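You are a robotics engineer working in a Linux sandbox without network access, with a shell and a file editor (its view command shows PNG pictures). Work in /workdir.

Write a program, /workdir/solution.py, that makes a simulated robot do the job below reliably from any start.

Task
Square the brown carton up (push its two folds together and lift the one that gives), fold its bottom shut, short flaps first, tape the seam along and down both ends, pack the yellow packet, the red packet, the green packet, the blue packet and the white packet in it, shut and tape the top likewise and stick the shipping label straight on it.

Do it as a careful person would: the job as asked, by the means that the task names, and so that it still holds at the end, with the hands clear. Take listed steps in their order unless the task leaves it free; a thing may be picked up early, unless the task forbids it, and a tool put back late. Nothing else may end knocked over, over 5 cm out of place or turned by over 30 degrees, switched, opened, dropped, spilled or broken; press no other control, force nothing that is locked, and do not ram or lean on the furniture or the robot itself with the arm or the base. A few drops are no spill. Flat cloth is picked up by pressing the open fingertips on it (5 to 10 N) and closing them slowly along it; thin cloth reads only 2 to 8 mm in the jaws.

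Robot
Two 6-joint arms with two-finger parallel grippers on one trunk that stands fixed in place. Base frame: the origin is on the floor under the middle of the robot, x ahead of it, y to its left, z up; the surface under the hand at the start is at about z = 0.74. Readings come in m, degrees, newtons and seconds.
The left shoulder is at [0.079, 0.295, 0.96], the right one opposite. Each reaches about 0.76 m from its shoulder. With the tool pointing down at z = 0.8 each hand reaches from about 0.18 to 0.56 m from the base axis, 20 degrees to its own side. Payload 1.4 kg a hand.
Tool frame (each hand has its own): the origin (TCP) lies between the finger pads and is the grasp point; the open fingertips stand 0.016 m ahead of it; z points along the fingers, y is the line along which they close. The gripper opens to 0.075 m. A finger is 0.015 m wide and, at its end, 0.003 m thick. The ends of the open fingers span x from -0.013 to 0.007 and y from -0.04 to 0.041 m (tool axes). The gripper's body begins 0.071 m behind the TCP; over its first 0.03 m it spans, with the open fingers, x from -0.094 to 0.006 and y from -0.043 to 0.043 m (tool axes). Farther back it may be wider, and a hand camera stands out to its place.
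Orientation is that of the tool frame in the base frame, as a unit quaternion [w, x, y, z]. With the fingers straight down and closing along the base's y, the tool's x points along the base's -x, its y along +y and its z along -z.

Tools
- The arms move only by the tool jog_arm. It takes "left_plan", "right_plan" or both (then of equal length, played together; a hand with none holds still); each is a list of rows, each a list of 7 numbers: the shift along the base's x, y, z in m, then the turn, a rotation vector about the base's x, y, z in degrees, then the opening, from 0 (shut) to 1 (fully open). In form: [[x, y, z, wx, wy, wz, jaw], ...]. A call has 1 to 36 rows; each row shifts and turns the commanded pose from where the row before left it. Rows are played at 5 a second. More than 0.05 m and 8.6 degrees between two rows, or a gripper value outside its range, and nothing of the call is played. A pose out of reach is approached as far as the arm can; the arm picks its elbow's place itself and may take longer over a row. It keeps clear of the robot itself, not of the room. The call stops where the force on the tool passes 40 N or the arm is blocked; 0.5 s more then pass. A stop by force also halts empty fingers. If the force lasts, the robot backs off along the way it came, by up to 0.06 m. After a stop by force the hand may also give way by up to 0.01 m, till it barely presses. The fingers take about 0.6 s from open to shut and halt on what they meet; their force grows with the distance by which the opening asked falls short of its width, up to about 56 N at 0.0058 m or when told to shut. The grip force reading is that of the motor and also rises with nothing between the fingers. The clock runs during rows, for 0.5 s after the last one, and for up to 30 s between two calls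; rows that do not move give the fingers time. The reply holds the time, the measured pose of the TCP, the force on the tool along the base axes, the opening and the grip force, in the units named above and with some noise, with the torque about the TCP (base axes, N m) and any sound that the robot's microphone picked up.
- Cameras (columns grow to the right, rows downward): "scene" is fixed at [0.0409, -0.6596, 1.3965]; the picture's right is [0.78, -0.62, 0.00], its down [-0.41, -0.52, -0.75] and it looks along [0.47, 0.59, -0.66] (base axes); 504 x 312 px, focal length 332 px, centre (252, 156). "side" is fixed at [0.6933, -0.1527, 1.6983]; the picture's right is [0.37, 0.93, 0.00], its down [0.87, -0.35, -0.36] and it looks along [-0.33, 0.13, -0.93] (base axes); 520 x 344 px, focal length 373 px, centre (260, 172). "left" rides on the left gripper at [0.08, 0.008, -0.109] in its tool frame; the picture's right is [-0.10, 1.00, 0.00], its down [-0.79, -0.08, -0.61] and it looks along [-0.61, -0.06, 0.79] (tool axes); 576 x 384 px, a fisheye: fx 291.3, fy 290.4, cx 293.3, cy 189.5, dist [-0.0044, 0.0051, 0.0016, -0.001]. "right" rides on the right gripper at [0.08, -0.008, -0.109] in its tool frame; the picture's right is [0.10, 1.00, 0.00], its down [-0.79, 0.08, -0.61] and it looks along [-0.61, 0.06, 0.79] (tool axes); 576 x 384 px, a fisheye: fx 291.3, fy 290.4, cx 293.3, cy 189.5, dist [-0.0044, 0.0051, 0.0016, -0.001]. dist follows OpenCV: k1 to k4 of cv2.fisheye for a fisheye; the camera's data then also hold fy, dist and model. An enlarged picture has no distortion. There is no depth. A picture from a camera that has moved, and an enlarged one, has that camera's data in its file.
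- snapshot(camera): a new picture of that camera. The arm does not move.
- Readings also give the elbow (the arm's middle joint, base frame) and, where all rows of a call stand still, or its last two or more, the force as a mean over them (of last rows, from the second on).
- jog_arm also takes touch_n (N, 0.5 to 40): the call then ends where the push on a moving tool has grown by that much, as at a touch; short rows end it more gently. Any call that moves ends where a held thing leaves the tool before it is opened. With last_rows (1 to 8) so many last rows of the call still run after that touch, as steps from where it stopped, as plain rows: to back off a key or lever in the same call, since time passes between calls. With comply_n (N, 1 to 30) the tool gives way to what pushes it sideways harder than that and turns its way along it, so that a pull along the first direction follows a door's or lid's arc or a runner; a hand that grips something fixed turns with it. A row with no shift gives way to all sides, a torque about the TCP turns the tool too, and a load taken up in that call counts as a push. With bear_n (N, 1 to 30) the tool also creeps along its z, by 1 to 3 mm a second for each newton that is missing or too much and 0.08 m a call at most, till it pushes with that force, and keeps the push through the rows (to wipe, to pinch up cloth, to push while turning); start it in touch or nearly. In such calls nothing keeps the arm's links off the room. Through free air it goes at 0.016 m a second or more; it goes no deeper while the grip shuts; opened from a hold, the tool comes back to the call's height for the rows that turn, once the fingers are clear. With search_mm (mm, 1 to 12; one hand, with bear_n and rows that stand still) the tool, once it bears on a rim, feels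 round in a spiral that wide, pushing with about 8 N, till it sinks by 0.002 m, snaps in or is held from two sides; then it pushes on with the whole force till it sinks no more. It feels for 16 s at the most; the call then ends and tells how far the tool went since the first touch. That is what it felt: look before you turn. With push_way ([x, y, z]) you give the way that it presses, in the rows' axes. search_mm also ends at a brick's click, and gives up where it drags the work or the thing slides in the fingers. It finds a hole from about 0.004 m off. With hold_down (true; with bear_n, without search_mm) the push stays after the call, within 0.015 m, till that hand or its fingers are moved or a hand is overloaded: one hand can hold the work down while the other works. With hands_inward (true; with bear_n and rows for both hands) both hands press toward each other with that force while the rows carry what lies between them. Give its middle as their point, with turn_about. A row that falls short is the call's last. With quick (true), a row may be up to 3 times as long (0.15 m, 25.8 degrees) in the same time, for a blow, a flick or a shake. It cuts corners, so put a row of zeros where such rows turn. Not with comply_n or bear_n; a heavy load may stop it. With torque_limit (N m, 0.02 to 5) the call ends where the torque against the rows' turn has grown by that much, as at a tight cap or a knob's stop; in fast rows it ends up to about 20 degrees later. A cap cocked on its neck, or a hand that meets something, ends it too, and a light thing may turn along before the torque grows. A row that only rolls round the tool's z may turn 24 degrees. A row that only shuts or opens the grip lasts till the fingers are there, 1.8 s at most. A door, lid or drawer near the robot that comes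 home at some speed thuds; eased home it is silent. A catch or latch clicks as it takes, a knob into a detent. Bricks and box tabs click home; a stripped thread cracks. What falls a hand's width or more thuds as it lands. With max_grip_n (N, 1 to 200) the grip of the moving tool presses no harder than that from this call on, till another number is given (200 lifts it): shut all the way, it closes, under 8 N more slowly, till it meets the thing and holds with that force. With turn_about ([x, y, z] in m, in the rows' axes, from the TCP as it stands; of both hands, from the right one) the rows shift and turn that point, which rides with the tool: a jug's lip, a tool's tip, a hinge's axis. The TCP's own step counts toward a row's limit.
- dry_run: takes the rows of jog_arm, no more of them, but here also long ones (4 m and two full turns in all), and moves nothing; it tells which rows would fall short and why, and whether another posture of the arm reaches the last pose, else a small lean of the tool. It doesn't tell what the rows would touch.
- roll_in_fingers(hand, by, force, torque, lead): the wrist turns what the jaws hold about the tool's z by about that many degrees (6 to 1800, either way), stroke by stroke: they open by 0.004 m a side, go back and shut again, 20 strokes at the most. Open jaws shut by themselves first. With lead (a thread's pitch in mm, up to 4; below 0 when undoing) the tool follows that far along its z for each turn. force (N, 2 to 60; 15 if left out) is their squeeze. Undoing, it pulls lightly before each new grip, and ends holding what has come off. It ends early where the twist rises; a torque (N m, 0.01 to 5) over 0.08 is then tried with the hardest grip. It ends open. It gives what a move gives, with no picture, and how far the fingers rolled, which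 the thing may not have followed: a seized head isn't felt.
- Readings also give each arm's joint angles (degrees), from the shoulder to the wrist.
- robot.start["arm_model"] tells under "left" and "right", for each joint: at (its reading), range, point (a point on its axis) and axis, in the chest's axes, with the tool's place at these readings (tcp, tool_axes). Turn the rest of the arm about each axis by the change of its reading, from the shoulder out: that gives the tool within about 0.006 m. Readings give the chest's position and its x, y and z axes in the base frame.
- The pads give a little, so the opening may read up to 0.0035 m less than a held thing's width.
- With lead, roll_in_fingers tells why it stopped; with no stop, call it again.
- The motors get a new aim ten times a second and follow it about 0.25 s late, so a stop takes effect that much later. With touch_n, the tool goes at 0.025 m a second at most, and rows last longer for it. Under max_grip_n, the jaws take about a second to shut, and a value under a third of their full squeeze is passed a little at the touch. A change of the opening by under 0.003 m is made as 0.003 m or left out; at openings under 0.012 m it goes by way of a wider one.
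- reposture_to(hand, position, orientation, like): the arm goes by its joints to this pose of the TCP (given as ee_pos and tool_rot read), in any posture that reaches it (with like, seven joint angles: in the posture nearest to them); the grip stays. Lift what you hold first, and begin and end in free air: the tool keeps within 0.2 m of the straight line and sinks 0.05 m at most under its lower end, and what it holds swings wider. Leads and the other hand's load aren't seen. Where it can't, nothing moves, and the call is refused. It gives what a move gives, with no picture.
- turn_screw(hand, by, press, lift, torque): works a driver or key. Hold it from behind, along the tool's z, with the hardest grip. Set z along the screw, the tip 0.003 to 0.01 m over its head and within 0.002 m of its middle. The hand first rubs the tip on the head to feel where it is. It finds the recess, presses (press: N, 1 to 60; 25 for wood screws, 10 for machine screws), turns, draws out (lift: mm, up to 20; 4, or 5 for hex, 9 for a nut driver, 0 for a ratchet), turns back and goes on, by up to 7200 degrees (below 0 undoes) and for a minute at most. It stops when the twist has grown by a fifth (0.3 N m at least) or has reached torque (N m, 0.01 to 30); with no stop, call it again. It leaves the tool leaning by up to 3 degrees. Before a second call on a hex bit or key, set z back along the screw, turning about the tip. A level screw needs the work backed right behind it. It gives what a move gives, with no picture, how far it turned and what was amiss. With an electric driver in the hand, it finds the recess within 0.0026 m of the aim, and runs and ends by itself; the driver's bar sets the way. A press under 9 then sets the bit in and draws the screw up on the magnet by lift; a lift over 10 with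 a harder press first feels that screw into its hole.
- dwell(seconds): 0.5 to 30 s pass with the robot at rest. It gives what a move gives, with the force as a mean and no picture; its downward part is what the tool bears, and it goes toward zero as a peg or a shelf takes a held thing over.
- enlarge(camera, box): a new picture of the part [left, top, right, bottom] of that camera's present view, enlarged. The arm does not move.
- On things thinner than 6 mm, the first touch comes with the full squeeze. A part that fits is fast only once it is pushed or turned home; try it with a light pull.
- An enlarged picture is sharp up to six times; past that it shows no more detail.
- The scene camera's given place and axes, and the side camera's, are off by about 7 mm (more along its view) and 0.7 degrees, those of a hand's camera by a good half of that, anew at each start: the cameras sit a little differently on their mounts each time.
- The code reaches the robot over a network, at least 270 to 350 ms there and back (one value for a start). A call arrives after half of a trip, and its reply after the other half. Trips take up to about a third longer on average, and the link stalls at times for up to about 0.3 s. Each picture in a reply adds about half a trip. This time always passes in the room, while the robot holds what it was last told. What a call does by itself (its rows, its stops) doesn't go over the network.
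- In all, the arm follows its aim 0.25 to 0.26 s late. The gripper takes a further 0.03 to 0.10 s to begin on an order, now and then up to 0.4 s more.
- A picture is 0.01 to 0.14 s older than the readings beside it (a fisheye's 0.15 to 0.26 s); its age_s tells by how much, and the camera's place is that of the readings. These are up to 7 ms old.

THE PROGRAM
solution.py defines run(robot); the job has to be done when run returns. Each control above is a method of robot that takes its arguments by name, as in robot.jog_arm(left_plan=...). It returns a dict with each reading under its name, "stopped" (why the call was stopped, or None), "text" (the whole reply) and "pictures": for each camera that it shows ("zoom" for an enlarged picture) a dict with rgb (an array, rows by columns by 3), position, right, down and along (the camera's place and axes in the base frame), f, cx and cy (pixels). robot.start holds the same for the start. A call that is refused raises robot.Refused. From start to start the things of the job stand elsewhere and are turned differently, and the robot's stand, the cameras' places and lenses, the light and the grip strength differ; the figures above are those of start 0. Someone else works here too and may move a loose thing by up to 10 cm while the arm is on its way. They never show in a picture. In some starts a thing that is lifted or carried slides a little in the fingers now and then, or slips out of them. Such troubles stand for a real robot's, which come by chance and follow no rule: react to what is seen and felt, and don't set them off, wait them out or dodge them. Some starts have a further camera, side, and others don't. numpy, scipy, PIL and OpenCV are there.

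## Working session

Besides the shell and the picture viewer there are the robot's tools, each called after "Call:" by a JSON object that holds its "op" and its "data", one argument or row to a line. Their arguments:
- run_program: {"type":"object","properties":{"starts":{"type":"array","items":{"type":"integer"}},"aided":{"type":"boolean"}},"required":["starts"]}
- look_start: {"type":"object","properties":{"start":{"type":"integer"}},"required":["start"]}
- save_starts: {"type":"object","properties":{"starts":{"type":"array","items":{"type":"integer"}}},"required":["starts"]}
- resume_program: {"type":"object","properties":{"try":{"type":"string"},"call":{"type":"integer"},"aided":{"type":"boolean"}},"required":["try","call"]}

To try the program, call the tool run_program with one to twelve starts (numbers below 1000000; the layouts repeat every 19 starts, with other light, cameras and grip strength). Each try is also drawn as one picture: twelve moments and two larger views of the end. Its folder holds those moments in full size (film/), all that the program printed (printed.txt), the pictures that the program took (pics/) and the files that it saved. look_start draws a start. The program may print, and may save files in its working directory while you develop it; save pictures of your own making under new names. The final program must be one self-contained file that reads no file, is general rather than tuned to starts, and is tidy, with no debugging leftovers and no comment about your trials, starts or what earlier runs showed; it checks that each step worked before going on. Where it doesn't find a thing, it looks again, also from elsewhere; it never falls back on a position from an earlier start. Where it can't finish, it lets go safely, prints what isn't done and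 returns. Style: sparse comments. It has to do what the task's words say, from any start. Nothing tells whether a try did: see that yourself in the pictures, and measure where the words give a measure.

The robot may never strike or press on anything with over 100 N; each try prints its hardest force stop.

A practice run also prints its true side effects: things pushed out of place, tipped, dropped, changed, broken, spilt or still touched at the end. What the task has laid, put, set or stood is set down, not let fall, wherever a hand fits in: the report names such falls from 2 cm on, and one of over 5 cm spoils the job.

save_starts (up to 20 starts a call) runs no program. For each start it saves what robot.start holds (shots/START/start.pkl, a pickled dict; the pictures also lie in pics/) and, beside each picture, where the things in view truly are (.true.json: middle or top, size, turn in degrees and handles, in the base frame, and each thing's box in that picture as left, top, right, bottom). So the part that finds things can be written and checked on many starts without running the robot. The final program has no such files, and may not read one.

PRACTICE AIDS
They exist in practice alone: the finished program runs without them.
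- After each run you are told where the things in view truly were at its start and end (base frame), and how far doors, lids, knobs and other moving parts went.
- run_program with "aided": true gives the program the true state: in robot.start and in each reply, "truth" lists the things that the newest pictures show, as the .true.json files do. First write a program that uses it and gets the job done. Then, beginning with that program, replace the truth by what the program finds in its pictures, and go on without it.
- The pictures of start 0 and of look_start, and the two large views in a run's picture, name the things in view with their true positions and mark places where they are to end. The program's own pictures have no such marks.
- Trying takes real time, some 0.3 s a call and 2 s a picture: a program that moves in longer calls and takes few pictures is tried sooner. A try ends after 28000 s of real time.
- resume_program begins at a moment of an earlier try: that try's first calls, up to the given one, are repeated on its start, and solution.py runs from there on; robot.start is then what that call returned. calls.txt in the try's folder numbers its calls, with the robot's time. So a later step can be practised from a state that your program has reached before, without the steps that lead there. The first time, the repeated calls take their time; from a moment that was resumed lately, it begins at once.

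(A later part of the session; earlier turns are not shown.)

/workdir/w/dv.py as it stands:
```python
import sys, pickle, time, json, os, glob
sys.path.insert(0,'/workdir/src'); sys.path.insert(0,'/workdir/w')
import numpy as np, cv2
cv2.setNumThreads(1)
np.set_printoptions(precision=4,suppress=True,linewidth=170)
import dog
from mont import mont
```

```bash
cd /workdir; cat src/rig.py; cat src/job.py
```

```text
from arm import *

# ---------------------------------------------------------------- motion

NO_BALLS = np.zeros((0, 4))
PARK = {h: pose((0.27, -0.47 * SIDE[h], 1.0), DOWN) for h in HANDS}


class Press:
    """A tool pose at which a point (the fingertip if none is given) is to exert a force."""

    def __init__(self, T, force, point=None):
        self.T, self.force = T, force
        self.point = apply(T, FINGERTIP) if point is None else point


class Load:
    """What a hand carries, in its tool frame."""

    def __init__(self, balls=NO_BALLS, weight=0.0, middle=np.zeros(3)):
        self.balls, self.weight, self.middle = balls, weight, middle


class Rig:
    """Both arms. Poses given and returned are true ones; the joints' offsets are allowed for here."""

    def __init__(self, robot):
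        self.robot, self.reply = robot, robot.start
        self.arm = {h: Arm(h, self.reply['arm_model'][h], vec(*self.reply['chest position'])) for h in HANDS}
        self.sent = {h: self.read(h) for h in HANDS}
        self.unsure = {h: False for h in HANDS}
        self.jaw = {h: min(self.opening(h), STROKE) for h in HANDS}
        self.load = {h: Load() for h in HANDS}
        self.things = {}
        self.heard = []

    def call(self, name, **args):
        try:
            reply = getattr(self.robot, name)(**args)
        except self.robot.Refused as refusal:
            raise Trouble(f'{name} was refused: {refusal}') from None
        if 'left_ee_pos' in reply:
            self.reply = reply
        self.heard += re.findall(r'heard: (.*)', reply.get('text') or '')
        return reply

    def read(self, h):
        w, x, y, z = self.reply[h + '_tool_rot']
        return pose(self.reply[h + '_ee_pos'] + self.arm[h].shift, Rotation.from_quat([x, y, z, w]).as_matrix())

    def correct(self, h, offset, shift):
        arm = self.arm[h]
        self.sent[h] = shifted(self.sent[h], shift - arm.shift)
        arm.base, arm.offset, arm.shift = arm.base + shift - arm.shift, offset, shift

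    def joints(self, h):
        return self.arm[h].true(self.arm[h].ik(self.read(h))[0])

    def aimed(self, h):
        return self.arm[h].true(self.arm[h].ik(self.sent[h])[0])

    def tool(self, h):
        return self.arm[h].fk(self.joints(h))

    def opening(self, h):
        return self.reply[h + '_opening']

    def force(self, h):
        return vec(*self.reply[h + '_ft_force'])

    def lead(self, h, q):
        arm, load = self.arm[h], self.load[h]
        return arm.give(q, apply(arm.fk(q), load.middle), Z * load.weight) if load.weight else 0

    def command(self, h, goal):
        arm = self.arm[h]
        T = goal.T if isinstance(goal, Press) else goal
        q, margin = arm.ik(T)
        if margin < 1:
            near = arm.nearest(T, keep=1.5)
            q, margin = arm.ik(near)
            if margin < 0 or angle(T, near) > 20:
                raise Trouble(f'the {h} hand cannot reach {T[:3, 3].round(3)}')
        lead = self.lead(h, q) + (arm.give(q, goal.point, goal.force) if isinstance(goal, Press) else 0)
        return arm.fk(arm.motor(q, lead))

    def play(self, paths, jaw=None, step=0.03, turn=7.0, hold=0, **options):
        """Plays commanded poses, the same number for each hand; True if it ended at a touch."""
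        self.jaw.update({h: w for h, w in (jaw or {}).items() if w is not None})
        track = {h: [self.sent[h]] for h in paths}
        for ends in zip(*paths.values()):
            legs = [(h, track[h][-1], end) for h, end in zip(paths, ends)]
            n = max(max(norm((b - a)[:3, 3]) / step, angle(a, b) / turn, 1) for _, a, b in legs)
            n = math.ceil(n - 1e-6)
            for h, a, b in legs:
                track[h] += [blend(a, b, (k + 1) / n) for k in range(n)]
        for h in track:
            track[h] += track[h][-1:] * hold
        for first in range(0, len(next(iter(track.values()))) - 1, 36):
            plans = {}
            for h, poses in track.items():
                part = poses[first:first + 37]
                plans[h + '_plan'] = [[*map(float, (b - a)[:3, 3]), *map(float, np.degrees(logr(b[:3, :3] @ a[:3, :3].T))),
                                       float(min(1.0, self.jaw[h] / STROKE))] for a, b in zip(part, part[1:])]
                self.sent[h] = part[-1]
            reply = self.call('jog_arm', **plans, **options)
            short = re.search(r'.*out of reach.*', reply['text'])
            if reply['stopped'] or short:
                for h in track:
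                    self.sent[h], self.unsure[h] = self.read(h), True
                if 'touch_n' in options and not short and 'limit' not in reply['stopped']:
                    return True
                raise Trouble(reply['stopped'] or short.group())
        return False

    def move(self, h, goals, jaw=None, **options):
        goals = goals if isinstance(goals, list) else [goals]
        return self.play({h: [self.command(h, g) for g in goals]}, {h: jaw}, **options)

    def move_both(self, pairs, **options):
        return self.play({h: [self.command(h, pair[k]) for pair in pairs] for k, h in enumerate(HANDS)}, **options)

    def grip(self, h, jaw, force=None, hold=3):
        options = {} if force is None else {'max_grip_n': force}
        self.play({h: [self.sent[h]]}, {h: jaw}, hold=hold, **options)
        return self.opening(h)

    def settle(self, h, T, within=0.002):
        """Takes out what the soft joints trail; for free air."""
        now = self.tool(h)
        if norm((T - now)[:3, 3]) > within:
            self.play({h: [pose(self.sent[h][:3, 3] + 0.8 * (T - now)[:3, 3], self.sent[h][:3, :3])]})

    def boxes(self, ignore=()):
        return [box for name, boxes in self.things.items() if name not in ignore for box in boxes]

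    def clearance(self, h, q, jaw=None, ignore=(), other=True, load=None, floor=TABLE):
        """Clearance of the arm at joints q from the table, the things, the trunk and the other arm."""
        arm, load = self.arm[h], self.load[h].balls if load is None else load
        hull = arm.balls(q)
        fine = arm.balls(q, np.vstack([hand_balls(self.jaw[h] if jaw is None else jaw), load]))[..., 4:, :]
        room = np.minimum(box_gap(fine, self.boxes(ignore)), (fine[..., 2] - fine[..., 3]).min(-1) - floor)
        room = np.minimum(room, trunk_gap(np.concatenate([hull[..., 4:, :], fine[..., 11:, :]], -2)))
        if other:
            o = OTHER[h]
            theirs = self.arm[o].balls(self.aimed(o), np.vstack([HULL_BALLS, self.load[o].balls]))
            room = np.minimum(room, gap(arm.balls(q, np.vstack([HULL_BALLS, load])), theirs) - 0.02)
        return room

    def ease(self, h, poses, jaw=STROKE, ignore=(), load=NO_BALLS, floor=TABLE - 0.03):
        """The least margin along a path, or along each of several: degrees at the joints, millimetres from things."""
        q, margin = self.arm[h].ik(np.array([g.T if isinstance(g, Press) else g for g in poses]))
        ease = margin.min(-1, keepdims=True)
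        within = ease[..., 0] > 0
        room = self.clearance(h, q[within], jaw, ignore, False, load, floor)
        ease[within] = np.minimum(ease[within], 1000 * room.min(-1, keepdims=True))
        return ease[..., 0]

    def route(self, h, a, b, margin, **what):
        """A list of postures from a to b with free straight joint moves between them, or None."""
        arm, ends = self.arm[h], np.array([a, b])
        at_ends = self.clearance(h, ends, **what)

        def free(p, q):
            path = np.linspace(p, q, int(np.abs(q - p).max() / 2.5) + 2)
            allowed = (at_ends - 0.002 + 0.0006 * np.abs(path[:, None] - ends).max(-1)).min(-1)
            return (self.clearance(h, path, **what) >= np.minimum(allowed, margin)).all()

        if free(a, b):
            return [a, b]
        rng = np.random.default_rng(0)
        away = [arm.nearest(shifted(backed(T, back), Z * up)) for T in arm.fk(ends)
                for back, up in ((0.04, 0), (0.1, 0), (0, 0.04), (0, 0.09), (0, 0.15), (0, 0.22), (0.05, 0.1))]
        away, reach = arm.ik(np.array(away))
        wild = a + rng.uniform(0, 1, (400, 1)) * (b - a) + rng.normal(0, 1, (400, 6)) * (20, 25, 25, 30, 25, 25)
        wild = wild[(arm.margin(wild) > 6) & (wild[:, 2] > 35) & (np.abs(wild[:, 4] - 90) < 70)]
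        wild = wild[(np.abs(arm.ik(arm.fk(wild))[0] - wild).max(-1) < 1) & (arm.fk(wild)[:, 2, 2] < 0)]
        nodes = np.vstack([ends, away[reach > 2], wild[self.clearance(h, wild, **what) > margin + 0.01][:70]])
        cost = norm((nodes[:, None] - nodes) * (1.5, 1.5, 1, 0.7, 0.7, 0.4)) + 8
        known = set()
        for _ in range(400):
            before = dijkstra(cost, directed=False, indices=1, return_predecessors=True)[1]
            if before[0] < 0:
                break
            chain = [0]
            while chain[-1] != 1:
                chain.append(before[chain[-1]])
            for i, j in zip(chain, chain[1:]):
                if (i, j) not in known and not free(nodes[i], nodes[j]):
                    cost[i, j] = cost[j, i] = 0
                    break
                known.add((i, j))
            else:
                return list(nodes[chain])
        return None

    def travel(self, h, goal, jaw=None, ignore=(), step=0.045, hold=0):
        """Goes round everything to a pose or a posture."""
        arm = self.arm[h]
        if goal.shape == (4, 4):
            goal, margin = arm.ik(arm.nearest(goal, keep=2))
            if margin < 0:
                raise Trouble(f'the {h} hand cannot get there')
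        what = dict(jaw=max(self.opening(h), jaw or 0), ignore=ignore)
        for margin in (0.025, 0.01, 0.002):
            route = self.route(h, self.joints(h), goal, margin, **what)
            if route:
                break
        else:
            raise Trouble(f'no free way for the {h} hand')
        poses = []
        for p, q in zip(route, route[1:]):
            line = np.linspace(p, q, 60)
            line = arm.fk(arm.motor(line, self.lead(h, line)))
            last = line[0]
            for T, after in zip(line[1:], line[2:]):
                if norm((after - last)[:3, 3]) > step or angle(after, last) > 8:
                    poses.append(T)
                    last = T
            poses.append(line[-1])
        self.play({h: poses}, {h: jaw}, step=0.049, turn=8.5, hold=hold)
        if self.unsure[h]:
            x, y, z, w = map(float, Rotation.from_matrix(self.sent[h][:3, :3]).as_quat())
            self.call('reposture_to', hand=h, position=[*map(float, self.sent[h][:3, 3] - arm.shift)],
                      orientation=[w, x, y, z], like=[*map(float, self.reply[h + '_joint angles'])])
            self.unsure[h] = False

    def travel_both(self, pair, jaws=(None, None), ignore=()):
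        goals, jaws = dict(zip(HANDS, pair)), dict(zip(HANDS, jaws))
        postures = {h: self.arm[h].ik(goals[h])[0] for h in HANDS}
        apart = {h: gap(self.arm[h].balls(postures[h]), self.arm[OTHER[h]].balls(self.aimed(OTHER[h]))) for h in HANDS}
        first = max(HANDS, key=apart.get)
        if apart[first] < 0.04:
            self.park(OTHER[first])
        for h in (first, OTHER[first]):
            self.travel(h, goals[h], jaws[h], ignore)

    def park(self, h, jaw=None):
        if norm((self.tool(h) - PARK[h])[:3, 3]) > 0.03:
            self.travel(h, PARK[h], jaw)
from things import *

# ---------------------------------------------------------------- the job


class Job:
    def __init__(self, robot):
        self.rig = Rig(robot)
        self.room = Room(self.rig)
        self.carton, self.packets, self.tape, self.label = (
            work(self.rig, self.room) for work in (CartonWork, PacketWork, TapeWork, LabelWork))
        self.spot = None

    def steps(self):
        packing = [(f'packing the {colour} packet', self.pack, colour) for colour in COLOURS]
        return [('looking round', self.look_round), ('laying the tape gun ready', self.ready_gun), ('making room', self.make_room),
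                ('squaring the carton', self.carton.square), ('standing it up', self.stand_up),
                ('folding the bottom', self.fold), ('taping the bottom', self.seal),
                ('turning it over', self.flip), ('standing it on its bottom', self.stand_up), *packing,
                ('folding the top', self.fold), ('taping the top', self.seal),
                ('sticking the label on', self.label.stick), ('putting the tape gun back', self.tape.turn_back)]

    def look_round(self):
        room = self.room
        pictures = room.tour()
        room.eyes.calibrate(pictures)
        room.survey(pictures)

    def hand_sweep(self, h, ignore):
        path = np.array(self.carton.squaring(h, ignore).path())
        return self.rig.arm[h].balls(self.rig.arm[h].ik(path)[0], hand_balls(0)).reshape(-1, 4)

    def ready_gun(self):
        self.rig.park('left')
        self.tape.turn_ready(self.hand_sweep('right', ['gun', *COLOURS]))

    def make_room(self):
        room = self.room
        y = np.clip(apply(room.where['gun'], ROLL)[1] + 0.25, -0.175, -0.15)
        self.spot = Carton(np.interp(room.edge, (0.15, 0.31), (0.39, 0.42)), y, -41, standing=True)
        sweep = self.hand_sweep('left', COLOURS)
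        sweep = sweep[sweep[:, 2] - sweep[:, 3] < TABLE + 0.06]

        def in_the_way(places, size):
            rim = apply(places, traced(rectangle(-0.5, 0.5, -0.5, 0.5, 0.5), 4) * size)
            under_hand = gap(np.concatenate([rim, 0 * rim[..., :1]], -1), sweep) < 0.012
            return under_hand | ((rim[..., 1] < y + 0.175) & (rim[..., 0] < self.spot.x + 0.23)).any(-1)

        self.packets.clear_away(in_the_way)

    def stand_up(self):
        self.carton.stand_up(self.spot)

    def flip(self):
        self.spot = replace(self.spot, x=0.42)
        self.carton.flip(self.spot)

    def fold(self):
        self.carton.place_for(lambda c: min(self.tape.ease(c), self.carton.ease(c)) if apart(c, self.spot) < 0.06 else -1, self.spot, (-35, -40, -45), 'tape it')
        self.carton.shut_flaps()

    def seal(self):
        self.tape.tape()
        self.room.see_carton()

    def pack(self, colour):
        self.packets.pack(colour)

    def recover(self):
        rig = self.rig
        for h in HANDS:
            if not len(rig.load[h].balls):
                rig.move(h, rig.arm[h].nearest(shifted(backed(rig.tool(h), 0.03), Z * 0.04)))

    def attempt(self, what, step, *args):
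        for _ in range(4):
            try:
                step(*args)
                return True
            except Trouble as trouble:
                print(f'{what}: {trouble}')
            try:
                self.recover()
            except Trouble as trouble:
                print(f'after {what}: {trouble}')
        return False


def run(robot):
    job = Job(robot)
    steps = job.steps()
    for k, step in enumerate(steps):
        if not job.attempt(*step):
            print('Not done:', ', '.join(what for what, *_ in steps[k:]))
            break
    for h in HANDS:
        job.attempt('clearing the hands', job.rig.park, h)
```

```bash
cd /workdir; cat w/real.py; cat w/sq.py; cat src/geo.py
```

```text
"""dev harness: runs the job's steps on the simulator, logs belief against truth, saves states for resume"""
from hz import *
import job as jobm, room as roomm, traceback
from job import *
S=os.getcwd().split('start')[-1]
PARTS=lambda J:dict(job=J,rig=J.rig,room=J.room,eyes=J.room.eyes,carton=J.carton,packets=J.packets,tape=J.tape,label=J.label)
REFS=('robot','rig','room','eyes','packets','tape','label')
def dump(J): return {k:{a:b for a,b in o.__dict__.items() if a not in REFS and not(k=='job' and a=='carton') and not callable(b)} for k,o in PARTS(J).items()}
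def restore(J,D):
    for k,o in PARTS(J).items(): o.__dict__.update(D[k])
def fresh(r,since=8): return {k:t for k,t in r.truth.items() if t['at']>=r.time-since}
def cartonerr(r,c,since=8):
    T=fresh(r,since); P=c.plates().mean(1)[::3]; d=[]; s=''
    for k,t in T.items():
        if k=='brown carton' or (k.startswith('brown carton') and k.endswith('wall')):
            e=P-vec(*t['centre']); d.append(e[norm(e).argmin()])
    if d: s+='err%s'%(1000*np.mean(d,0)).round().astype(int)
    if 'brown carton' in T: s+=' dyaw%.1f tilt%s'%(wrap(c.yaw-T['brown carton']['yaw'],180),T['brown carton'].get('tilt'))
    return s+' '+' '.join('%s=%d'%(k[13:].replace(' flap','').replace(' bottom','B').replace(' top','T').replace(' wall','W').replace('ight','').replace('eft','').replace('ront','').replace('ack',''),round(t['now'])) for k,t in sorted(T.items()) if k.startswith('brown carton ') and 'now' in t and abs(t['now'])>2)
def cs(c): return '(%.3f %.3f %.0f sh%.0f %s%s e%.0f n%.0f f%.0f)'%(c.x,c.y,c.yaw,c.shear,'S' if c.standing else 'L','F' if c.floored else '',c.ends,c.near,c.far)
NAMES={'gun':'red tape gun','label':'shipping label',**{c:c+' packet' for c in COLOURS}}
def thingerr(r,name,T,since=8):
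    t=fresh(r,since).get(NAMES[name])
    return 'err%s dyaw%.1f'%((1000*(T[:3,3]-vec(*t['centre']))).round().astype(int),wrap(heading(T[:,0])-t['yaw'],180))+(' tilt%s'%t['tilt'] if t.get('tilt') else '') if t else 'no truth'
def overlay(p,shape):
    im=p.rgb.copy(); im[p.hidden]=im[p.hidden]//2
    for _,polys in shape:
        for q in polys: cv2.polylines(im,[np.rint(np.clip(p.project(q),-3000,3000)*16).astype(np.int32)],True,(0,255,0),1,cv2.LINE_AA,4)
    return im[...,::-1]
def bare(pics):
    import copy; out=[copy.copy(p) for p in pics]
    for p in out: p.colours=None
    return out
def spy(J,r):
    R=J.room; fc=R.fit_carton; po=R.pick_out
    def fit_carton(pictures,guesses,*a,**k):
        t0=time.process_time(); ok=fc(pictures,guesses,*a,**k); c=R.carton
        print('  #%d fit %s q%.2f'%(r.n,ok,R.quality),cs(c),cartonerr(r,c,60 if len(pictures)>4 else 12),'cpu%.1f'%(time.process_time()-t0))
        cv2.imwrite('fit%d.jpg'%r.n,np.hstack([overlay(p,c.shape()) for p in pictures[-3:]]))
        pickle.dump((bare(pictures),guesses,a,k,dump(J),fresh(r,12)),open('fit%d.pkl'%r.n,'wb'))
        return ok
    def pick_out(name,pictures,*a,**k):
        ok=po(name,pictures,*a,**k)
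        print('  #%d see %s %s'%(r.n,name,ok),R.where[name][:2,3].round(3) if ok else '',thingerr(r,name,R.where[name],90 if len(pictures)>4 else 8) if ok else '')
        if len(pictures)<5: pickle.dump((bare(pictures),name,a,k,dump(J),fresh(r,12)),open('see%d.pkl'%r.n,'wb'))
        return ok
    R.fit_carton,R.pick_out=fit_carton,pick_out
def glance(r,tag):
    ims=[snap(r,c).rgb for c in r.cams]; cv2.imwrite('step_%s.jpg'%tag,np.hstack([i[:312] for i in ims])[...,::-1])
def begin(robot,limit=3000):
    r=Shim(robot,limit); os.makedirs('/workdir/states/'+S,exist_ok=True)
    if 'arm_model' in r.start and r.time<1: r.first=dict(r.start); J=Job(r); k=0
    else:
        if 'time_s' not in r.start: raise SystemExit('no time in start')
        k,r.n,r.first,D=pickle.load(open('/workdir/states/%s/%.1f.pkl'%(S,r.time),'rb')); r.start=r.first; J=Job(r); restore(J,D)
    r.cams=[c for c in('side','scene') if c in r.first['pictures']]
    spy(J,r); return r,J,k
def mark(r,J,k,tag=''):
    J.rig.call('dwell',seconds=.5)
    pickle.dump((k,r.n,r.first,dump(J)),open('/workdir/states/%s/%.1f.pkl'%(S,r.time),'wb')); print('== step %d %s call %d t%.0f'%(k,tag,r.n,r.time))
def go(robot,upto=99,tries=1,hook=None):
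    r,J,k0=begin(robot)
    if hook: hook(r,J)
    steps=J.steps()
    for k in range(k0,min(upto+1,len(steps))):
        what,step,*a=steps[k]
        if k>k0: mark(r,J,k,what)
        ok=False
        for _ in range(tries):
            try: step(*a); ok=True; break
            except Trouble as e:
                print('!! TROUBLE',what,':',e,[l.name+':%d'%l.lineno for l in traceback.extract_tb(e.__traceback__)[1:]],'call',r.n); glance(r,'trouble%d'%r.n)
                for h in HANDS: show(J.rig,h)
                if tries>1:
                    try: J.recover()
                    except Trouble as e: print('!! in recover',e)
        glance(r,k)
        if J.room.carton and k>2: print('   now',cs(J.room.carton),cartonerr(r,J.room.carton,3))
        if k==0 and ok: R=J.room; print('   edge %.3f right %.3f wood %.3f leaflet'%(R.edge,R.right_edge,R.wood),J.rig.things['leaflet'][0].T[:2,3].round(2),'agree',R.eyes.agreeing.astype(int)); pickle.dump(dump(J),open('/workdir/states/survey%d.pkl'%(int(S)%19),'wb'))
        if not ok: print('STOPPED at step',k); return r,J
    mark(r,J,k+1,'end'); return r,J
def chatty(r,J,truth=True):
    p=J.rig.play
    def play(paths,*a,**k):
        try: return p(paths,*a,**k)
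        finally:
            s=''
            for h in paths:
                T=J.rig.tool(h); e=(J.rig.read(h)-J.rig.sent[h])[:3,3]*1000
                s+=' %s%s e%s %.0f° F%s'%(h[0],apply(T,FINGERTIP).round(3),e.round().astype(int),angle(J.rig.read(h),J.rig.sent[h]),J.rig.force(h).round().astype(int))
            if truth and (len(paths)>1 or truth>1): snap(r,r.cams[0]); s+=' '+' '.join(x for x in cartonerr(r,J.room.carton,.1).split() if '=' in x or 'tilt' in x)
            print('    #%d'%r.n,s)
    J.rig.play=play
from real import *
def trials(robot,T,forces=(6,10,14,18,22,26)):
    r,J,k=begin(robot,1500); rig=J.rig; C=J.carton
    def th():
        snap(r,r.cams[0]); t=fresh(r,.1); return [180-t[k]['now'] if 'back' in k else t[k]['now'] for k in t if k.endswith('wall')][:1]
    for tl,tr,zl,zr,phi in T:
        c=J.room.see_carton(HANDS,None,['shear'])
        W=[Squaring(h,c,.0,8 if h=='left' else 0) for h in HANDS]; u=W[0].frame[:3,0]
        L=lambda s,z,F=0,d=0:Press(W[0].pose(s,z,tl),u*F-Z*d)
        R=lambda s,z,up=0,F=0:Press(W[1].pose(s*cos(up),s*sin(up)+z,-tr),-(u*cos(up)+Z*sin(up))*F)
        rig.travel_both((L(-.015,.06).T,R(.425,.06).T),(0,0))
        rig.move_both([(L(-.015,.012),R(.425,.012))],step=.015); rig.move_both([(L(-.015,-.003),R(.425,-.003))],step=.004,hold=1)
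        print('TRIAL',tl,tr,zl,zr,phi)
        rig.move_both([(L(-.015,zl+.001),R(.425,zr+.001)),(L(0,zl),R(.41,zr))],step=.005,hold=1)
        tips=lambda:' '.join('%s %.0f° F%.0f'%((1000*apply(inv(W[0].frame),apply(rig.tool(h),FINGERTIP))[::2]).round(1),np.degrees(np.arcsin(rig.tool(h)[:3,2]@u)),norm(rig.force(h))) for h in HANDS)
        print('  ',tips())
        try:
            rig.move_both([(L(0,zl,5),R(.41,zr,0,5))],step=.004,hold=1); print('  ',tips())
            rig.move_both([(L(0,zl,6),R(.41,zr,p,6)) for p in np.linspace(1,phi,4)],step=.01,hold=1)
            for F in forces:
                rig.move_both([(L(0,zl,F),R(.41,zr,phi,F))],step=.004,hold=1); t=th(); print('  ',F,t,tips())
                if t and t[0]>10: print('POPPED'); return
            rig.move_both([(L(0,zl,5),R(.41,zr,phi,5)),(L(0,zl,5),R(.41,zr+.003,0,5))],step=.01)
        except Trouble as e: print('  ',str(e)[:90])
        rig.move_both([(L(-.015,.01),R(.425,.01)),(L(-.015,.06),R(.425,.06))],step=.02)
"""Squares up a flat carton, tapes its bottom, packs five packets, tapes its top and labels it."""
import itertools
import math
import re
from dataclasses import dataclass, replace

import cv2
import numpy as np
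from scipy.optimize import minimize
from scipy.sparse.csgraph import dijkstra
from scipy.spatial.transform import Rotation

X, Y, Z = np.eye(3)
HANDS = ('left', 'right')
SIDE = {'left': -1, 'right': 1}
OTHER = {'left': 'right', 'right': 'left'}
TABLE = 0.74


class Trouble(Exception):
    """A step did not go as it should."""


def require(condition, otherwise):
    if not condition:
        raise Trouble(otherwise)


# ---------------------------------------------------------------- geometry

def vec(*a):
    return np.array(a, float)


def sin(deg):
    return math.sin(math.radians(deg))


def cos(deg):
    return math.cos(math.radians(deg))


def tan(deg):
    return math.tan(math.radians(deg))


def norm(v):
    return np.linalg.norm(v, axis=-1)


def dot(a, b):
    return np.sum(a * b, -1)


def unit(v):
    return v / (norm(v)[..., None] + 1e-12)


def rotv(v):
    return cv2.Rodrigues(np.asarray(v, float))[0]


def rot(axis, deg):
    return rotv(unit(axis) * math.radians(deg))


def logr(R):
    return Rotation.from_matrix(R).as_rotvec()


def angle(A, B):
    return math.degrees(math.acos(np.clip((np.sum(A[:3, :3] * B[:3, :3]) - 1) / 2, -1, 1)))


def pose(p=(0, 0, 0), R=np.eye(3)):
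    T = np.zeros(R.shape[:-2] + (4, 4))
    T[..., :3, :3], T[..., :3, 3], T[..., 3, 3] = R, p, 1
    return T


def placed(x, y, z, yaw):
    """Upright pose; the arguments may be arrays."""
    x, y, z, a = np.broadcast_arrays(x, y, z, np.radians(yaw))
    T = np.zeros(x.shape + (4, 4))
    T[..., 0, 0] = T[..., 1, 1] = np.cos(a)
    T[..., 1, 0], T[..., 0, 1] = np.sin(a), -np.sin(a)
    T[..., 2, 2] = T[..., 3, 3] = 1
    T[..., :3, 3] = np.stack([x, y, z], -1)
    return T


def inv(T):
    R = T[:3, :3].T
    return pose(-R @ T[:3, 3], R)


def apply(T, P):
    P = np.asarray(P, float)
    if P.ndim == 1:
        return T[..., :3, :3] @ P + T[..., :3, 3]
    return P @ np.swapaxes(T[..., :3, :3], -1, -2) + T[..., None, :3, 3]


def about(point, axis, deg):
    R = rot(axis, deg)
    return pose(point - R @ point, R)


def shifted(T, d):
    T = np.array(T)
    T[..., :3, 3] += d
    return T


def backed(T, d):
    """T drawn back along its fingers."""
    return shifted(T, -d * T[..., :3, 2])


def tool(z, x):
    """Orientation with the fingers along z and the camera side as near to x as can be."""
    z = unit(z)
    x = unit(x - dot(x, z)[..., None] * z)
    return np.stack([x, np.cross(z, x), z], -1)


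def tip(p, R):
    """Tool pose that has the fingers' ends at p."""
    return pose(p - R[:, 2] * 0.016, R)


def blend(A, B, s):
    w = logr(B[:3, :3] @ A[:3, :3].T)
    return pose(A[:3, 3] + s * (B[:3, 3] - A[:3, 3]), rotv(s * w) @ A[:3, :3])


def wrap(a, period=360.0):
    return (a + period / 2) % period - period / 2


def heading(v):
    return math.degrees(math.atan2(v[1], v[0]))


def level(deg):
    return vec(cos(deg), sin(deg), 0)


def grid(*axes):
    return np.stack(np.meshgrid(*axes, indexing='ij'), -1).reshape(-1, len(axes)).astype(float)


class Box:
    def __init__(self, T, size):
        self.T, self.half = T, np.asarray(size, float) / 2

    def distance(self, P):
        d = np.abs((P - self.T[:3, 3]) @ self.T[:3, :3]) - self.half
        return norm(np.maximum(d, 0)) + np.minimum(d.max(-1), 0)

    def corners(self):
        return apply(self.T, grid(*[(-h, h) for h in self.half]))
```

```bash
cd /workdir; for r in runs/069* runs/070* runs/071*; do echo == $r; cat $r/log.txt | cut -c1-220 | head -40; done; cat solution.py; cat w/hz.py
```

```text
== runs/069_start3
  #101 fit True q0.89 (0.455 -0.271 -90 sh87 L e0 n0 f0) err[-1 -5  1] dyaw-0.5 tilt0 bW=178 cpu0.1
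TRIAL 25 0 0 0 5
   [-2.1  2.8] 25° F13 [413.1  -0.7] 0° F11
   [1.  3.2] 24° F17 [410.7  -1.3] 1° F9
   6 [2.0] [1.5 3.5] 24° F15 [408.7  30.7] 1° F10
   10 [2.0] [3.9 4.2] 24° F20 [405.2  32.9] 1° F15
   14 [2.1] [6.2 4.6] 24° F22 [403.4  33.3] 1° F20
   18 [14.6] [8.4 4.1] 23° F23 [399.   33.9] 1° F23
POPPED
== runs/070_start3
    #98  l[ 0.381 -0.146  0.952] e[ 4  0 -5] 1° F[ 8 -4  0]
    #100  r[ 0.294 -0.397  0.978] e[-2  1 -1] 1° F[0 2 1]
  #101 fit True q0.87 (0.454 -0.271 -91 sh89 L e0 n0 f0) err[-1 -5 -2] dyaw-0.9 tilt0 bW=178 cpu0.1
    #102  l[ 0.462 -0.05   0.813] e[0 0 3] 1° F[-12   6   0]
    #103  r[ 0.48  -0.486  0.811] e[-1  5  1] 1° F[-8  5  0]
    #105  l[ 0.462 -0.049  0.756] e[-1  0  4] 1° F[-2  0  4] r[ 0.48  -0.488  0.755] e[-1  3  3] 1° F[0 0 2] bW=178
    #107  l[ 0.461 -0.05   0.74 ] e[-1  0  4] 0° F[-10   6   4] r[ 0.482 -0.489  0.74 ] e[1 2 4] 0° F[0 0 4] bW=178
    #109  l[ 0.461 -0.05   0.742] e[-1  0  0] 0° F[ 9 -4 -2] r[ 0.483 -0.489  0.741] e[2 2 0] 0° F[-6  3  0] bW=178
    #111  l[ 0.458 -0.072  0.748] e[ 2 16 -3] 4° F[5 8 6] r[ 0.491 -0.471  0.773] e[  8 -28  -3] 7° F[  2 -10  -4] bW=178
    #113  l[ 0.432 -0.138  0.775] e[-1  4 -5] 1° F[12 -7 -3] r[ 0.481 -0.373  0.778] e[-2 -3 -3] 1° F[ 5 -3 -2] bW=178
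    #115  l[ 0.457 -0.084  0.75 ] e[-1 -3  2] 1° F[ 8 -6  0] r[ 0.484 -0.371  0.885] e[ 1  0 -3] 1° F[ 9 -3 -1] bW=178
    #117  l[ 0.462 -0.145  0.76 ] e[1 5 0] 1° F[1 1 2] r[ 0.481 -0.417  0.887] e[-2  2  0] 1° F[-10   3  -2] bW=178
    #119  l[ 0.461 -0.149  0.76 ] e[0 0 0] 0° F[ 2 -1  1] r[ 0.483 -0.259  0.832] e[-2  1  3] 1° F[-2 -1  3] bW=178
    #121  l[ 0.462 -0.107  0.8  ] e[ 0 -2 -1] 1° F[ 0  0 -4] r[ 0.482 -0.495  0.907] e[ 1 -1  0] 1° F[-12   6  -3] bW=178
    #122  l[ 0.349 -0.142  1.003] e[2 2 0] 1° F[-2  2 -4]
    #124  r[ 0.272 -0.303  0.996] e[-4 -1  0] 1° F[ 3 -2  2]
  #125 fit True q0.89 (0.456 -0.263 -88 sh142 L e0 n0 f0) err[  1 -16 -71] bW=178 cpu0.1
    #126  l[ 0.456 -0.077  0.814] e[ 1 -2  4] 1° F[-8  6  0]
    #127  r[ 0.466 -0.448  0.81 ] e[0 2 0] 1° F[-7  3  1]
    #129  l[ 0.454 -0.074  0.755] e[-1  1  3] 1° F[0 0 3] r[ 0.465 -0.448  0.754] e[-1  2  2] 1° F[-1  0  2] bW=178
    #131  l[ 0.453 -0.076  0.75 ] e[-2 -1 14] 2° F[ 0  3 15] r[ 0.465 -0.449  0.747] e[-1  1 11] 1° F[-2  0 19] bW=178
!! TROUBLE squaring the carton : a fingertip came down on the carton ['square:164', 'break_open:137', 'require:26'] call 131
   t302 l p[ 0.453 -0.069  0.764] e[-2. -1. 14.] er2.3 F[ 0.4  3.4 14.9] o0.0006 g0 q[34 69 51 44 68 39]
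   t302 r p[ 0.463 -0.449  0.763] e[-1.  1. 11.] er0.6 F[-1.5  0.2 19.1] o0.0009 g0 q[-19  51  82  40  87 -21]
   now (0.456 -0.263 -88 sh142 L e0 n0 f0) err[  2 -38 -49] bW=178
STOPPED at step 3
== runs/071_start3
    #98  l[ 0.381 -0.146  0.952] e[ 4  0 -5] 1° F[ 8 -4  0]
    #100  r[ 0.294 -0.397  0.978] e[-2  1 -1] 1° F[0 2 1]
  #101 fit True q0.87 (0.454 -0.271 -91 sh87 L e0 n0 f0) err[-1 -5  1] dyaw-0.9 tilt0 bW=178 cpu0.1
    #102  l[ 0.461 -0.048  0.811] e[-1  1  1] 1° F[-4  2 -1]
    #103  r[ 0.479 -0.483  0.811] e[-2  7  1] 2° F[-8  4  0]
    #105  l[ 0.462 -0.049  0.757] e[0 1 5] 1° F[0 0 3] r[ 0.48  -0.487  0.755] e[-1  3  3] 1° F[-1  0  4] bW=178
    #107  l[ 0.461 -0.05   0.741] e[-1  0  5] 0° F[1 0 3] r[ 0.481 -0.489  0.739] e[0 2 3] 0° F[0 0 3] bW=178
    #109  l[ 0.464 -0.063  0.746] e[2 1 3] 1° F[-11   7   2] r[ 0.478 -0.476  0.74 ] e[-3  1 -1] 1° F[10 -5 -3] bW=178
    #111  l[ 0.462 -0.064  0.744] e[4 7 8] 1° F[-5 12 15] r[ 0.49  -0.468  0.772] e[  7 -30  -3] 8° F[ 2 -9 -3] bW=178
    #113  l[ 0.453 -0.061  0.745] e[ 4 37 -2] 8° F[11 16 18] r[ 0.505 -0.452  0.774] e[ 23 -81  -9] 22° F[  7 -27   0] bW=178 lW=2
    #115  l[ 0.455 -0.054  0.744] e[-4 13 10] 2° F[-5 14 17] r[ 0.509 -0.423  0.894] e[ 25 -53   5] 15° F[  2 -19   4] bW=178 lW=2
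    #117  l[ 0.454 -0.057  0.744] e[-3 14  9] 3° F[ 4  9 20] r[ 0.488 -0.462  0.744] e[  5 -21   1] 6° F[ 0 -5  2] bW=178 lW=2
    #119  l[ 0.456 -0.062  0.745] e[-2  9  9] 2° F[-5 12 15] r[ 0.489 -0.465  0.771] e[  6 -27  -4] 7° F[  1 -10  -4] bW=178
    #121  l[ 0.446 -0.061  0.747] e[ 0 44 -4] 10° F[ 1 24 17] r[ 0.51  -0.445  0.774] e[ 28 -93 -12] 25° F[  7 -28   2] bW=178 lW=2
    #123  l[ 0.448 -0.053  0.746] e[-10  14  12] 4° F[ 7  6 17] r[ 0.512 -0.419  0.892] e[ 27 -50   4] 14° F[  9 -18   5] bW=178 lW=2
    #125  l[ 0.448 -0.056  0.746] e[-10  15  10] 4° F[ 7  6 17] r[ 0.488 -0.458  0.747] e[  5 -17   5] 5° F[-1 -5  2] bW=178
    #127  l[ 0.454 -0.064  0.746] e[-4  8 11] 2° F[-9 12 14] r[ 0.489 -0.463  0.772] e[  6 -25  -3] 6° F[ 0 -8 -4] bW=178
    #129  l[ 0.438 -0.104  0.762] e[-4 11  7] 3° F[ 7  6 12] r[ 0.495 -0.374  0.777] e[ 16 -44 -14] 14° F[  1 -12  -1] bW=178
    #131  l[ 0.456 -0.085  0.75 ] e[ -2 -17  16] 6° F[-1 -2  8] r[ 0.486 -0.364  0.887] e[ 3  1 -1] 1° F[-4  1 -2] bW=178
    #133  l[ 0.463 -0.146  0.762] e[2 3 1] 1° F[0 1 3] r[ 0.485 -0.418  0.888] e[3 1 2] 1° F[-10   3  -3] bW=178
    #135  l[ 0.462 -0.148  0.761] e[1 2 0] 0° F[ 1 -1  1] r[ 0.483 -0.259  0.829] e[-1  1  1] 1° F[0 0 2] bW=178
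    #137  l[ 0.462 -0.105  0.8  ] e[ 0  0 -1] 1° F[ 2 -2 -3] r[ 0.485 -0.495  0.908] e[ 4 -1  1] 1° F[-11   5  -3] bW=178
    #138  l[ 0.348 -0.143  1.004] e[1 2 1] 1° F[ 4 -3 -1]
    #140  r[ 0.275 -0.304  0.998] e[-1 -3  1] 1° F[ 4 -2  3]
  #141 fit True q0.88 (0.460 -0.202 -84 sh-89 L e0 n0 f0) err[ 2 -3 -4] bW=178 cpu0.2
    #142  l[ 0.433 -0.15   0.812] e[-2  5  2] 0° F[ 3 -3  2]
    #143  r[ 0.468 -0.247  0.809] e[-3  5  0] 1° F[-7 -1  1]
    #145  l[ 0.434 -0.149  0.756] e[-1  6  4] 0° F[-2  0  3] r[ 0.471 -0.25   0.755] e[1 2 3] 1° F[1 1 2] bW=178
    #146  l[ 0.434 -0.149  0.756] e[-1  6  4] 0° F[-2  0  3] r[ 0.471 -0.25   0.755] e[1 2 3] 1° F[1 1 2] bW=178
    #148  l[ 0.439 -0.165  0.761] e[2 4 2] 1° F[1 1 3] r[ 0.493 -0.435  0.889] e[ 3 -1  2] 1° F[-9  3 -3] bW=178
    #150  l[ 0.438 -0.167  0.761] e[1 2 1] 1° F[-2  1  4] r[ 0.472 -0.275  0.831] e[-1  1  2] 1° F[-5 -1  2] bW=178
    #152  l[ 0.433 -0.124  0.799] e[ 1  1 -1] 0° F[ 2 -2 -4] r[ 0.5   -0.532  0.909] e[ 1 -2  2] 1° F[-3  3  0] bW=178
    #153  l[ 0.342 -0.127  1.022] e[ 4  2 -1] 1° F[ 0  1 -4]
    #155  r[ 0.356 -0.379  1.035] e[ 0  1 -2] 1° F[ 4 -1  4]
  #156 fit True q0.87 (0.461 -0.212 -84 sh-91 L e0 n0 f0) err[ 1 -4 -4] dyaw0.0 tilt0 bW=178 cpu0.2
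    #157  l[ 0.437 -0.163  0.817] e[1 1 7] 1° F[-8  9  0]
    #158  r[ 0.444 -0.268  0.81 ] e[-2 -3  0] 2° F[0 0 2]
    #160  l[ 0.434 -0.162  0.756] e[-2  3  4] 0° F[-2  1  2] r[ 0.446 -0.265  0.754] e[-1  0  2] 1° F[-6  0  2] tilt0 bW=178
    #161  l[ 0.434 -0.162  0.756] e[-2  3  4] 0° F[-2  1  2] r[ 0.446 -0.265  0.754] e[-1  0  2] 1° F[-6  0  2] tilt0 bW=178
    #163  l[ 0.439 -0.174  0.761] e[1 5 1] 1° F[0 0 3] r[ 0.466 -0.451  0.89 ] e[ 1 -3  2] 1° F[-8  3 -1] tilt0 bW=178
import sys; sys.path.insert(0,'/workdir/w')
import real
def run(robot): real.go(robot,3,hook=real.chatty)
from dv import *
from sight import *
class Shim:
    """robot with watchdog, call counter and the newest truth"""
    def __init__(s,robot,limit):
        sys.stdout=open('log.txt','w',buffering=1); dog.start(limit,200)
        s._r=robot; s.Refused=robot.Refused; s.start=dict(robot.start); s.n=0; s.truth={}; s.time=s.start.get('time_s',0); s.note(s.start)
    def note(s,r):
        s.time=r.get('time_s',s.time)
        for t in r.get('truth') or []: s.truth[t['name']]=dict(t,at=s.time)
    def __getattr__(s,n):
        a=getattr(s._r,n)
        def f(**kw):
            dog.pet(); r=a(**kw); dog.pet(); s.n+=1; s.note(r)
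            if n not in('snapshot','enlarge'):
                extra=[l[:200] for l in r['text'].split('\n') if l and not l.startswith(('stops so far','stopped in','left_','right_','time_s','chest','left joints allow','right joints allow'))]
                if extra: print('   >> %.0fs'%s.time,extra)
            return r
        return f
OFF0={'left':vec(-.2,.3,-.3,.9,.1,-.2),'right':vec(-.6,.2,0,.4,-1.2,2.8)}
def rig0(robot,limit=900):
    r=Shim(robot,limit); S=pickle.load(open('/workdir/shots/0/start.pkl','rb'))
    if 'left_ee_pos' not in r.start: r.start=r.dwell(seconds=.5)
    r.start.setdefault('arm_model',S['arm_model']); r.start.setdefault('chest position',S['chest position'])
    rig=Rig(r)
    for h in HANDS: rig.correct(h,OFF0[h],0*X)
    return r,rig
def show(rig,h,tag=''):
    T=rig.tool(h); e=(rig.read(h)-rig.sent[h])[:3,3]*1000
    print('  %s t%.0f %s p%s e%s er%.1f F%s o%.4f g%.0f q%s'%(tag,rig.reply['time_s'],h[0],T[:3,3].round(3),e.round(),angle(rig.read(h),rig.sent[h]),rig.force(h),rig.opening(h),rig.reply[h+'_finger_force'],rig.joints(h).round().astype(int)))
def snap(r,cam,name=None):
    p=r.snapshot(camera=cam)['pictures'][cam]
    if name: cv2.imwrite(name+'.png',p['rgb'][...,::-1])
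    return Picture(cam,p)
def zoomat(r,cam,P,rad,name):
    c=snap(r,cam); uv=c.project(np.asarray(P,float)); k=rad/norm(P-c.T[:3,3])*c.f[0]
    p=r.enlarge(camera=cam,box=[int(b) for b in(max(0,uv[0]-k*1.5),max(0,uv[1]-k),min(c.w,uv[0]+k*1.5),min(c.h,uv[1]+k))])['pictures']['zoom']
    cv2.imwrite(name+'.png',p['rgb'][...,::-1])
def tell(r,word,cams=('side','scene')):
    for c in cams: snap(r,c)
    for k,t in r.truth.items():
        if any(w in k for w in word.split('|')) and t['at']>r.time-3: print('    ',{a:b for a,b in t.items() if a not in('box','at')})
```

```bash
cd /workdir; cat src/room.py
```

```text
from sight import *

# ---------------------------------------------------------------- the room

UNEXPLORED = [Box(pose((0.65, 0, TABLE)), (1, 2, 0.2)), Box(pose((0.8, 0, 0.9)), (0.44, 2, 0.6))]
RESTING = (PACKET, PACKET[[0, 2, 1]], PACKET[[1, 2, 0]])
FEEDER_IN_LABEL = pose((0, 0.026, -0.0375))
GOOD = 0.5


def step_in(profile, first, last):
    """The index from first to last at which a profile rises most."""
    return max(range(max(first, 3), min(last, len(profile) - 3)), key=lambda k: sum(profile[k:k + 3]) - sum(profile[k - 3:k]))


def outline(box):
    return [apply(box.T, p) for p in block(2 * box.half + 0.01)]


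class Room:
    """What stands where, as far as it has been seen."""

    def __init__(self, rig):
        self.rig, self.eyes = rig, Eyes(rig)
        self.rng = np.random.default_rng(1)
        self.where, self.size, self.carton = {}, {colour: PACKET for colour in COLOURS}, None
        self.guesses = []
        self.edge = self.right_edge = self.wood = None
        rig.things['unexplored'] = UNEXPLORED

    def parts(self, name, T):
        if name == 'gun':
            return [Box(T @ pose(middle), size) for middle, size in GUN_BOXES]
        if name == 'label':
            return [Box(T @ FEEDER_IN_LABEL, FEEDER), Box(T, (*LABEL, 0.002))]
        return [Box(T, self.size[name])]

    def put(self, name, T):
        self.where[name], self.rig.things[name] = T, self.parts(name, T)

    def put_carton(self, carton):
        self.carton, self.rig.things['carton'] = carton, carton.boxes()

    def tour(self, spread=0):
        """Pictures of the whole table by both hands."""
        pictures = []
        for h in HANDS:
            self.rig.park(OTHER[h])
            for q in LOOKING_POSTURES + self.rng.uniform(-spread, spread, LOOKING_POSTURES.shape):
                self.rig.travel(h, q, STROKE, hold=2)
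                pictures.append(self.eyes.take(h))
        return pictures

    def viewpoint(self, h, points, earlier=(), ignore=(), rise=(40, 88)):
        """A posture from which the camera has a free view of the points, unlike the earlier ones."""
        rig, arm, n, between = self.rig, self.rig.arm[h], 3000, self.rng.uniform
        middle = points.mean(0)
        radius = norm(points - middle).max()
        turn, up, tilt, roll = np.radians([between(0, 360, n), between(*rise, n), between(10, 26, n), between(0, 360, n)])
        way = np.stack([np.cos(turn) * np.cos(up), np.sin(turn) * np.cos(up), np.sin(up)], -1)
        sight = np.stack([-np.sin(tilt), between(-0.25, 0.25, n), np.cos(tilt)], -1)
        R = tool(-way, np.stack([np.cos(roll), np.sin(roll), 0 * roll], -1)) @ np.swapaxes(tool(sight, X), 1, 2)
        eye = middle + way * (between(0.2, 0.33, (n, 1)) + 0.7 * radius)
        q, margin = arm.ik(pose(eye - R @ self.eyes.mount[h][:3, 3], R))
        keep = (margin > 6) & (np.abs(q[:, 4] - 90) < 65)
        q, eye, way, R = q[keep], eye[keep], way[keep], R[keep] @ self.eyes.mount[h][:3, :3]
        seen = self.eyes.bare[h].shows((points - eye[:, None]) @ R)
        cost = norm((q - rig.joints(h)) * (1.5, 1.5, 1, 0.7, 0.7, 0.5)) / 500 + 0.5 * norm(eye - middle)
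        for picture in earlier:
            cost += 2 * np.maximum(way @ unit(picture.T[:3, 3] - middle) - 0.7, 0)
        best = np.argsort(cost - seen.mean(1))[:150]
        best = best[rig.clearance(h, q[best], jaw=STROKE) > 0.025][:40]
        require(len(best), f'the {h} hand finds no place to look from')
        rays = points[:, None] + (eye[best, None, None] - points[:, None]) * np.linspace(0.05, 0.95, 16)[:, None]
        rays = np.pad(rays, ((0, 0),) * 3 + ((0, 1),), constant_values=0.008)
        other = rig.arm[OTHER[h]].balls(rig.joints(OTHER[h]))
        clear = (gap(rays, other) > 0) & (box_gap(rays, rig.boxes(('unexplored', *ignore))) > 0)
        return q[best[np.argmin(cost[best] - (seen[best] & clear).mean(1))]]

    def look(self, hands, points, **how):
        pictures = []
        for h in hands:
            self.rig.travel(h, self.viewpoint(h, points, pictures, **how), STROKE, hold=1)
            pictures.append(self.eyes.take(h))
        return pictures

    def clutter(self, but=()):
        """Polygons that may look like card."""
        boxes = [box for name, boxes in self.rig.things.items() if name not in ('carton', 'unexplored', *but) for box in boxes]
        return [traced(rectangle(0.1, 1.2, self.wood - 0.005, 1, TABLE), 10)] + [p for box in boxes for p in outline(box)]

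    def survey(self, pictures):
        table, card = (fused(pictures, kind, TABLE) for kind in ('table', 'card'))
        row, column = (lambda x: round((x - SEARCH_CORNER[0]) / SEARCH_RES)), (lambda y: round((y - SEARCH_CORNER[1]) / SEARCH_RES))
        top = np.maximum(table, card)
        near = step_in(top[:, column(-0.5):column(0.3)].mean(1), row(0.1), row(0.36))
        right = step_in(top[near + 3:near + 70].mean(0), 0, column(-0.45))
        wood = step_in((card - table)[near + 3:near + 110].mean(0), column(0.1), column(0.5))
        self.edge = SEARCH_CORNER[0] + near * SEARCH_RES
        self.right_edge, self.wood = SEARCH_CORNER[1] + vec(right, wood) * SEARCH_RES
        x, y, yaw = search(pictures, LEAFLET_SHAPE, TABLE, range(-15, 16, 3), 1,
                           lambda x, y: (abs(x - self.edge - 0.45) < 0.12) & (y < self.wood - 0.2))[0]
        self.rig.things['leaflet'] = [Box(placed(x, y, TABLE, yaw) @ pose((0.1, 0, 0.15), rot(Y, 12)), (0.12, 0.44, 0.33))]
        for name in ('gun', 'label', 'green', 'blue', 'red', 'yellow', 'white'):
            if not self.pick_out(name, pictures):
                self.hunt(name)
        x, y, yaw = search(pictures, FLAT_SHAPE, TABLE, range(-175, 0, 5), 1, lambda x, y: y < self.wood - 0.15)[0]
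        self.put_carton(Carton(x, y, yaw, shear=FLAT_SHEAR))
        self.fit_carton(best_views(pictures, self.carton.shape(), 5), [self.carton])
        del self.rig.things['unexplored']

    def forms(self, name, tumbled):
        """(shape, height of its origin, size) for the ways in which a thing may lie."""
        if name in COLOURS:
            return ([(packet_shape(name, size), TABLE + size[2] / 2, size) for size in RESTING] if tumbled
                    else [(packet_shape(name), TABLE + PACKET[2] / 2, PACKET)])
        return [(GUN_SHAPE, TABLE + 0.029, None) if name == 'gun' else (LABEL_SHAPE, TABLE + FEEDER[2], None)]

    def pick_out(self, name, pictures, near=None, tumbled=False):
        """Finds a thing in pictures, anywhere or where it was; True if it is there."""
        others = [T[:2, 3] for other, T in self.where.items() if other != name and other in self.rig.things]
        yaws = range(-140, -39, 10) if name == 'label' else range(0, 360, 10)

        def vacant(x, y):
            return np.all([x > self.edge] + [np.hypot(x - a, y - b) > 0.045 for a, b in others], 0)

        results = []
        for shape, z, size in self.forms(name, tumbled):
            def shape_at(v):
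                return moved(shape, placed(v[0], v[1], z, v[2]))

            starts = (search(pictures, shape, z, yaws, 3, vacant) if near is None
                      else [vec(*near[:2, 3], heading(near[:, 0]))])
            for start in starts:
                views = best_views(pictures, shape_at(start), 4)
                if views:
                    v, quality = fit(views, shape_at, start, (0.006, 0.006, 4))
                    results.append((quality, placed(v[0], v[1], z, v[2]), size))
                    if quality > 0.7:
                        break
        quality, T, size = max(results, key=lambda r: r[0], default=(0, None, None))
        if quality < GOOD:
            return False
        self.size[name] = size
        self.put(name, T)
        return True

    def again(self, name, pictures):
        """Finds a thing that has been seen before."""
        return any(self.pick_out(name, pictures, near, tumbled) for tumbled in (False, True)[:1 + (name in COLOURS)]
                   for near in (self.where[name], None))

    def hunt(self, name):
        """Looks for a thing round its last place and then all over the table."""
        places = [vec(self.edge + x, y, TABLE) for y in (0.2, -0.05, -0.4) for x in (0.1, 0.32)]
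        if name in self.where:
            places = [self.where[name][:3, 3]] + sorted(places, key=lambda p: norm(p - self.where[name][:3, 3]))
        self.rig.things.pop(name, None)
        for place in places:
            h = 'left' if place[1] > -0.1 else 'right'
            self.rig.park(OTHER[h])
            pictures = self.look([h, h], circle(place, 0.12, 8))
            if any(self.pick_out(name, pictures, None, tumbled) for tumbled in (False, True)[:1 + (name in COLOURS)]):
                return
        raise Trouble(f'the {name} is nowhere to be seen')

    def fit_carton(self, pictures, guesses, free=(), reach=0.0):
        """Fits the best of the guesses, tried within reach of where they stand; True if that matches."""
        names, clutter = ('x', 'y', 'yaw', *free), self.clutter()
        windows = [Window(p, guesses[0].shape(), reach + 0.1, clutter) for p in pictures]
        span = np.arange(-reach, reach + 0.001, 0.03)
        guesses = [replace(c, x=c.x + dx, y=c.y + dy) for c in guesses for dx, dy in grid(span, span)]
        guess = max(guesses, key=lambda c: sum(w.score(shape) for shape in [c.shape()] for w in windows))

        def carton_at(v):
            carton = replace(guess, **dict(zip(names, map(float, v))))
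            return replace(carton, shear=FLAT_SHEAR) if carton.shear > 80 else carton

        v, self.quality = fit(pictures, lambda v: carton_at(v).shape(), [getattr(guess, name) for name in names],
                              (0.012, 0.012, 4) + (8,) * len(free), clutter)
        if self.quality > GOOD:
            self.put_carton(carton_at(v))
        return self.quality > GOOD

    def see_carton(self, hands=HANDS, guesses=None, free=()):
        guesses, pictures = guesses or [self.carton], []
        for reach in (0, 0.12):
            pictures += self.look(hands, guesses[0].plates()[[0, 1, 3, 4, 6, 7, 9, 10], 2:].reshape(-1, 3), ignore=['carton'])
            if self.fit_carton(pictures, guesses, free, reach):
                return self.carton
        raise Trouble('the carton is not as expected')
```

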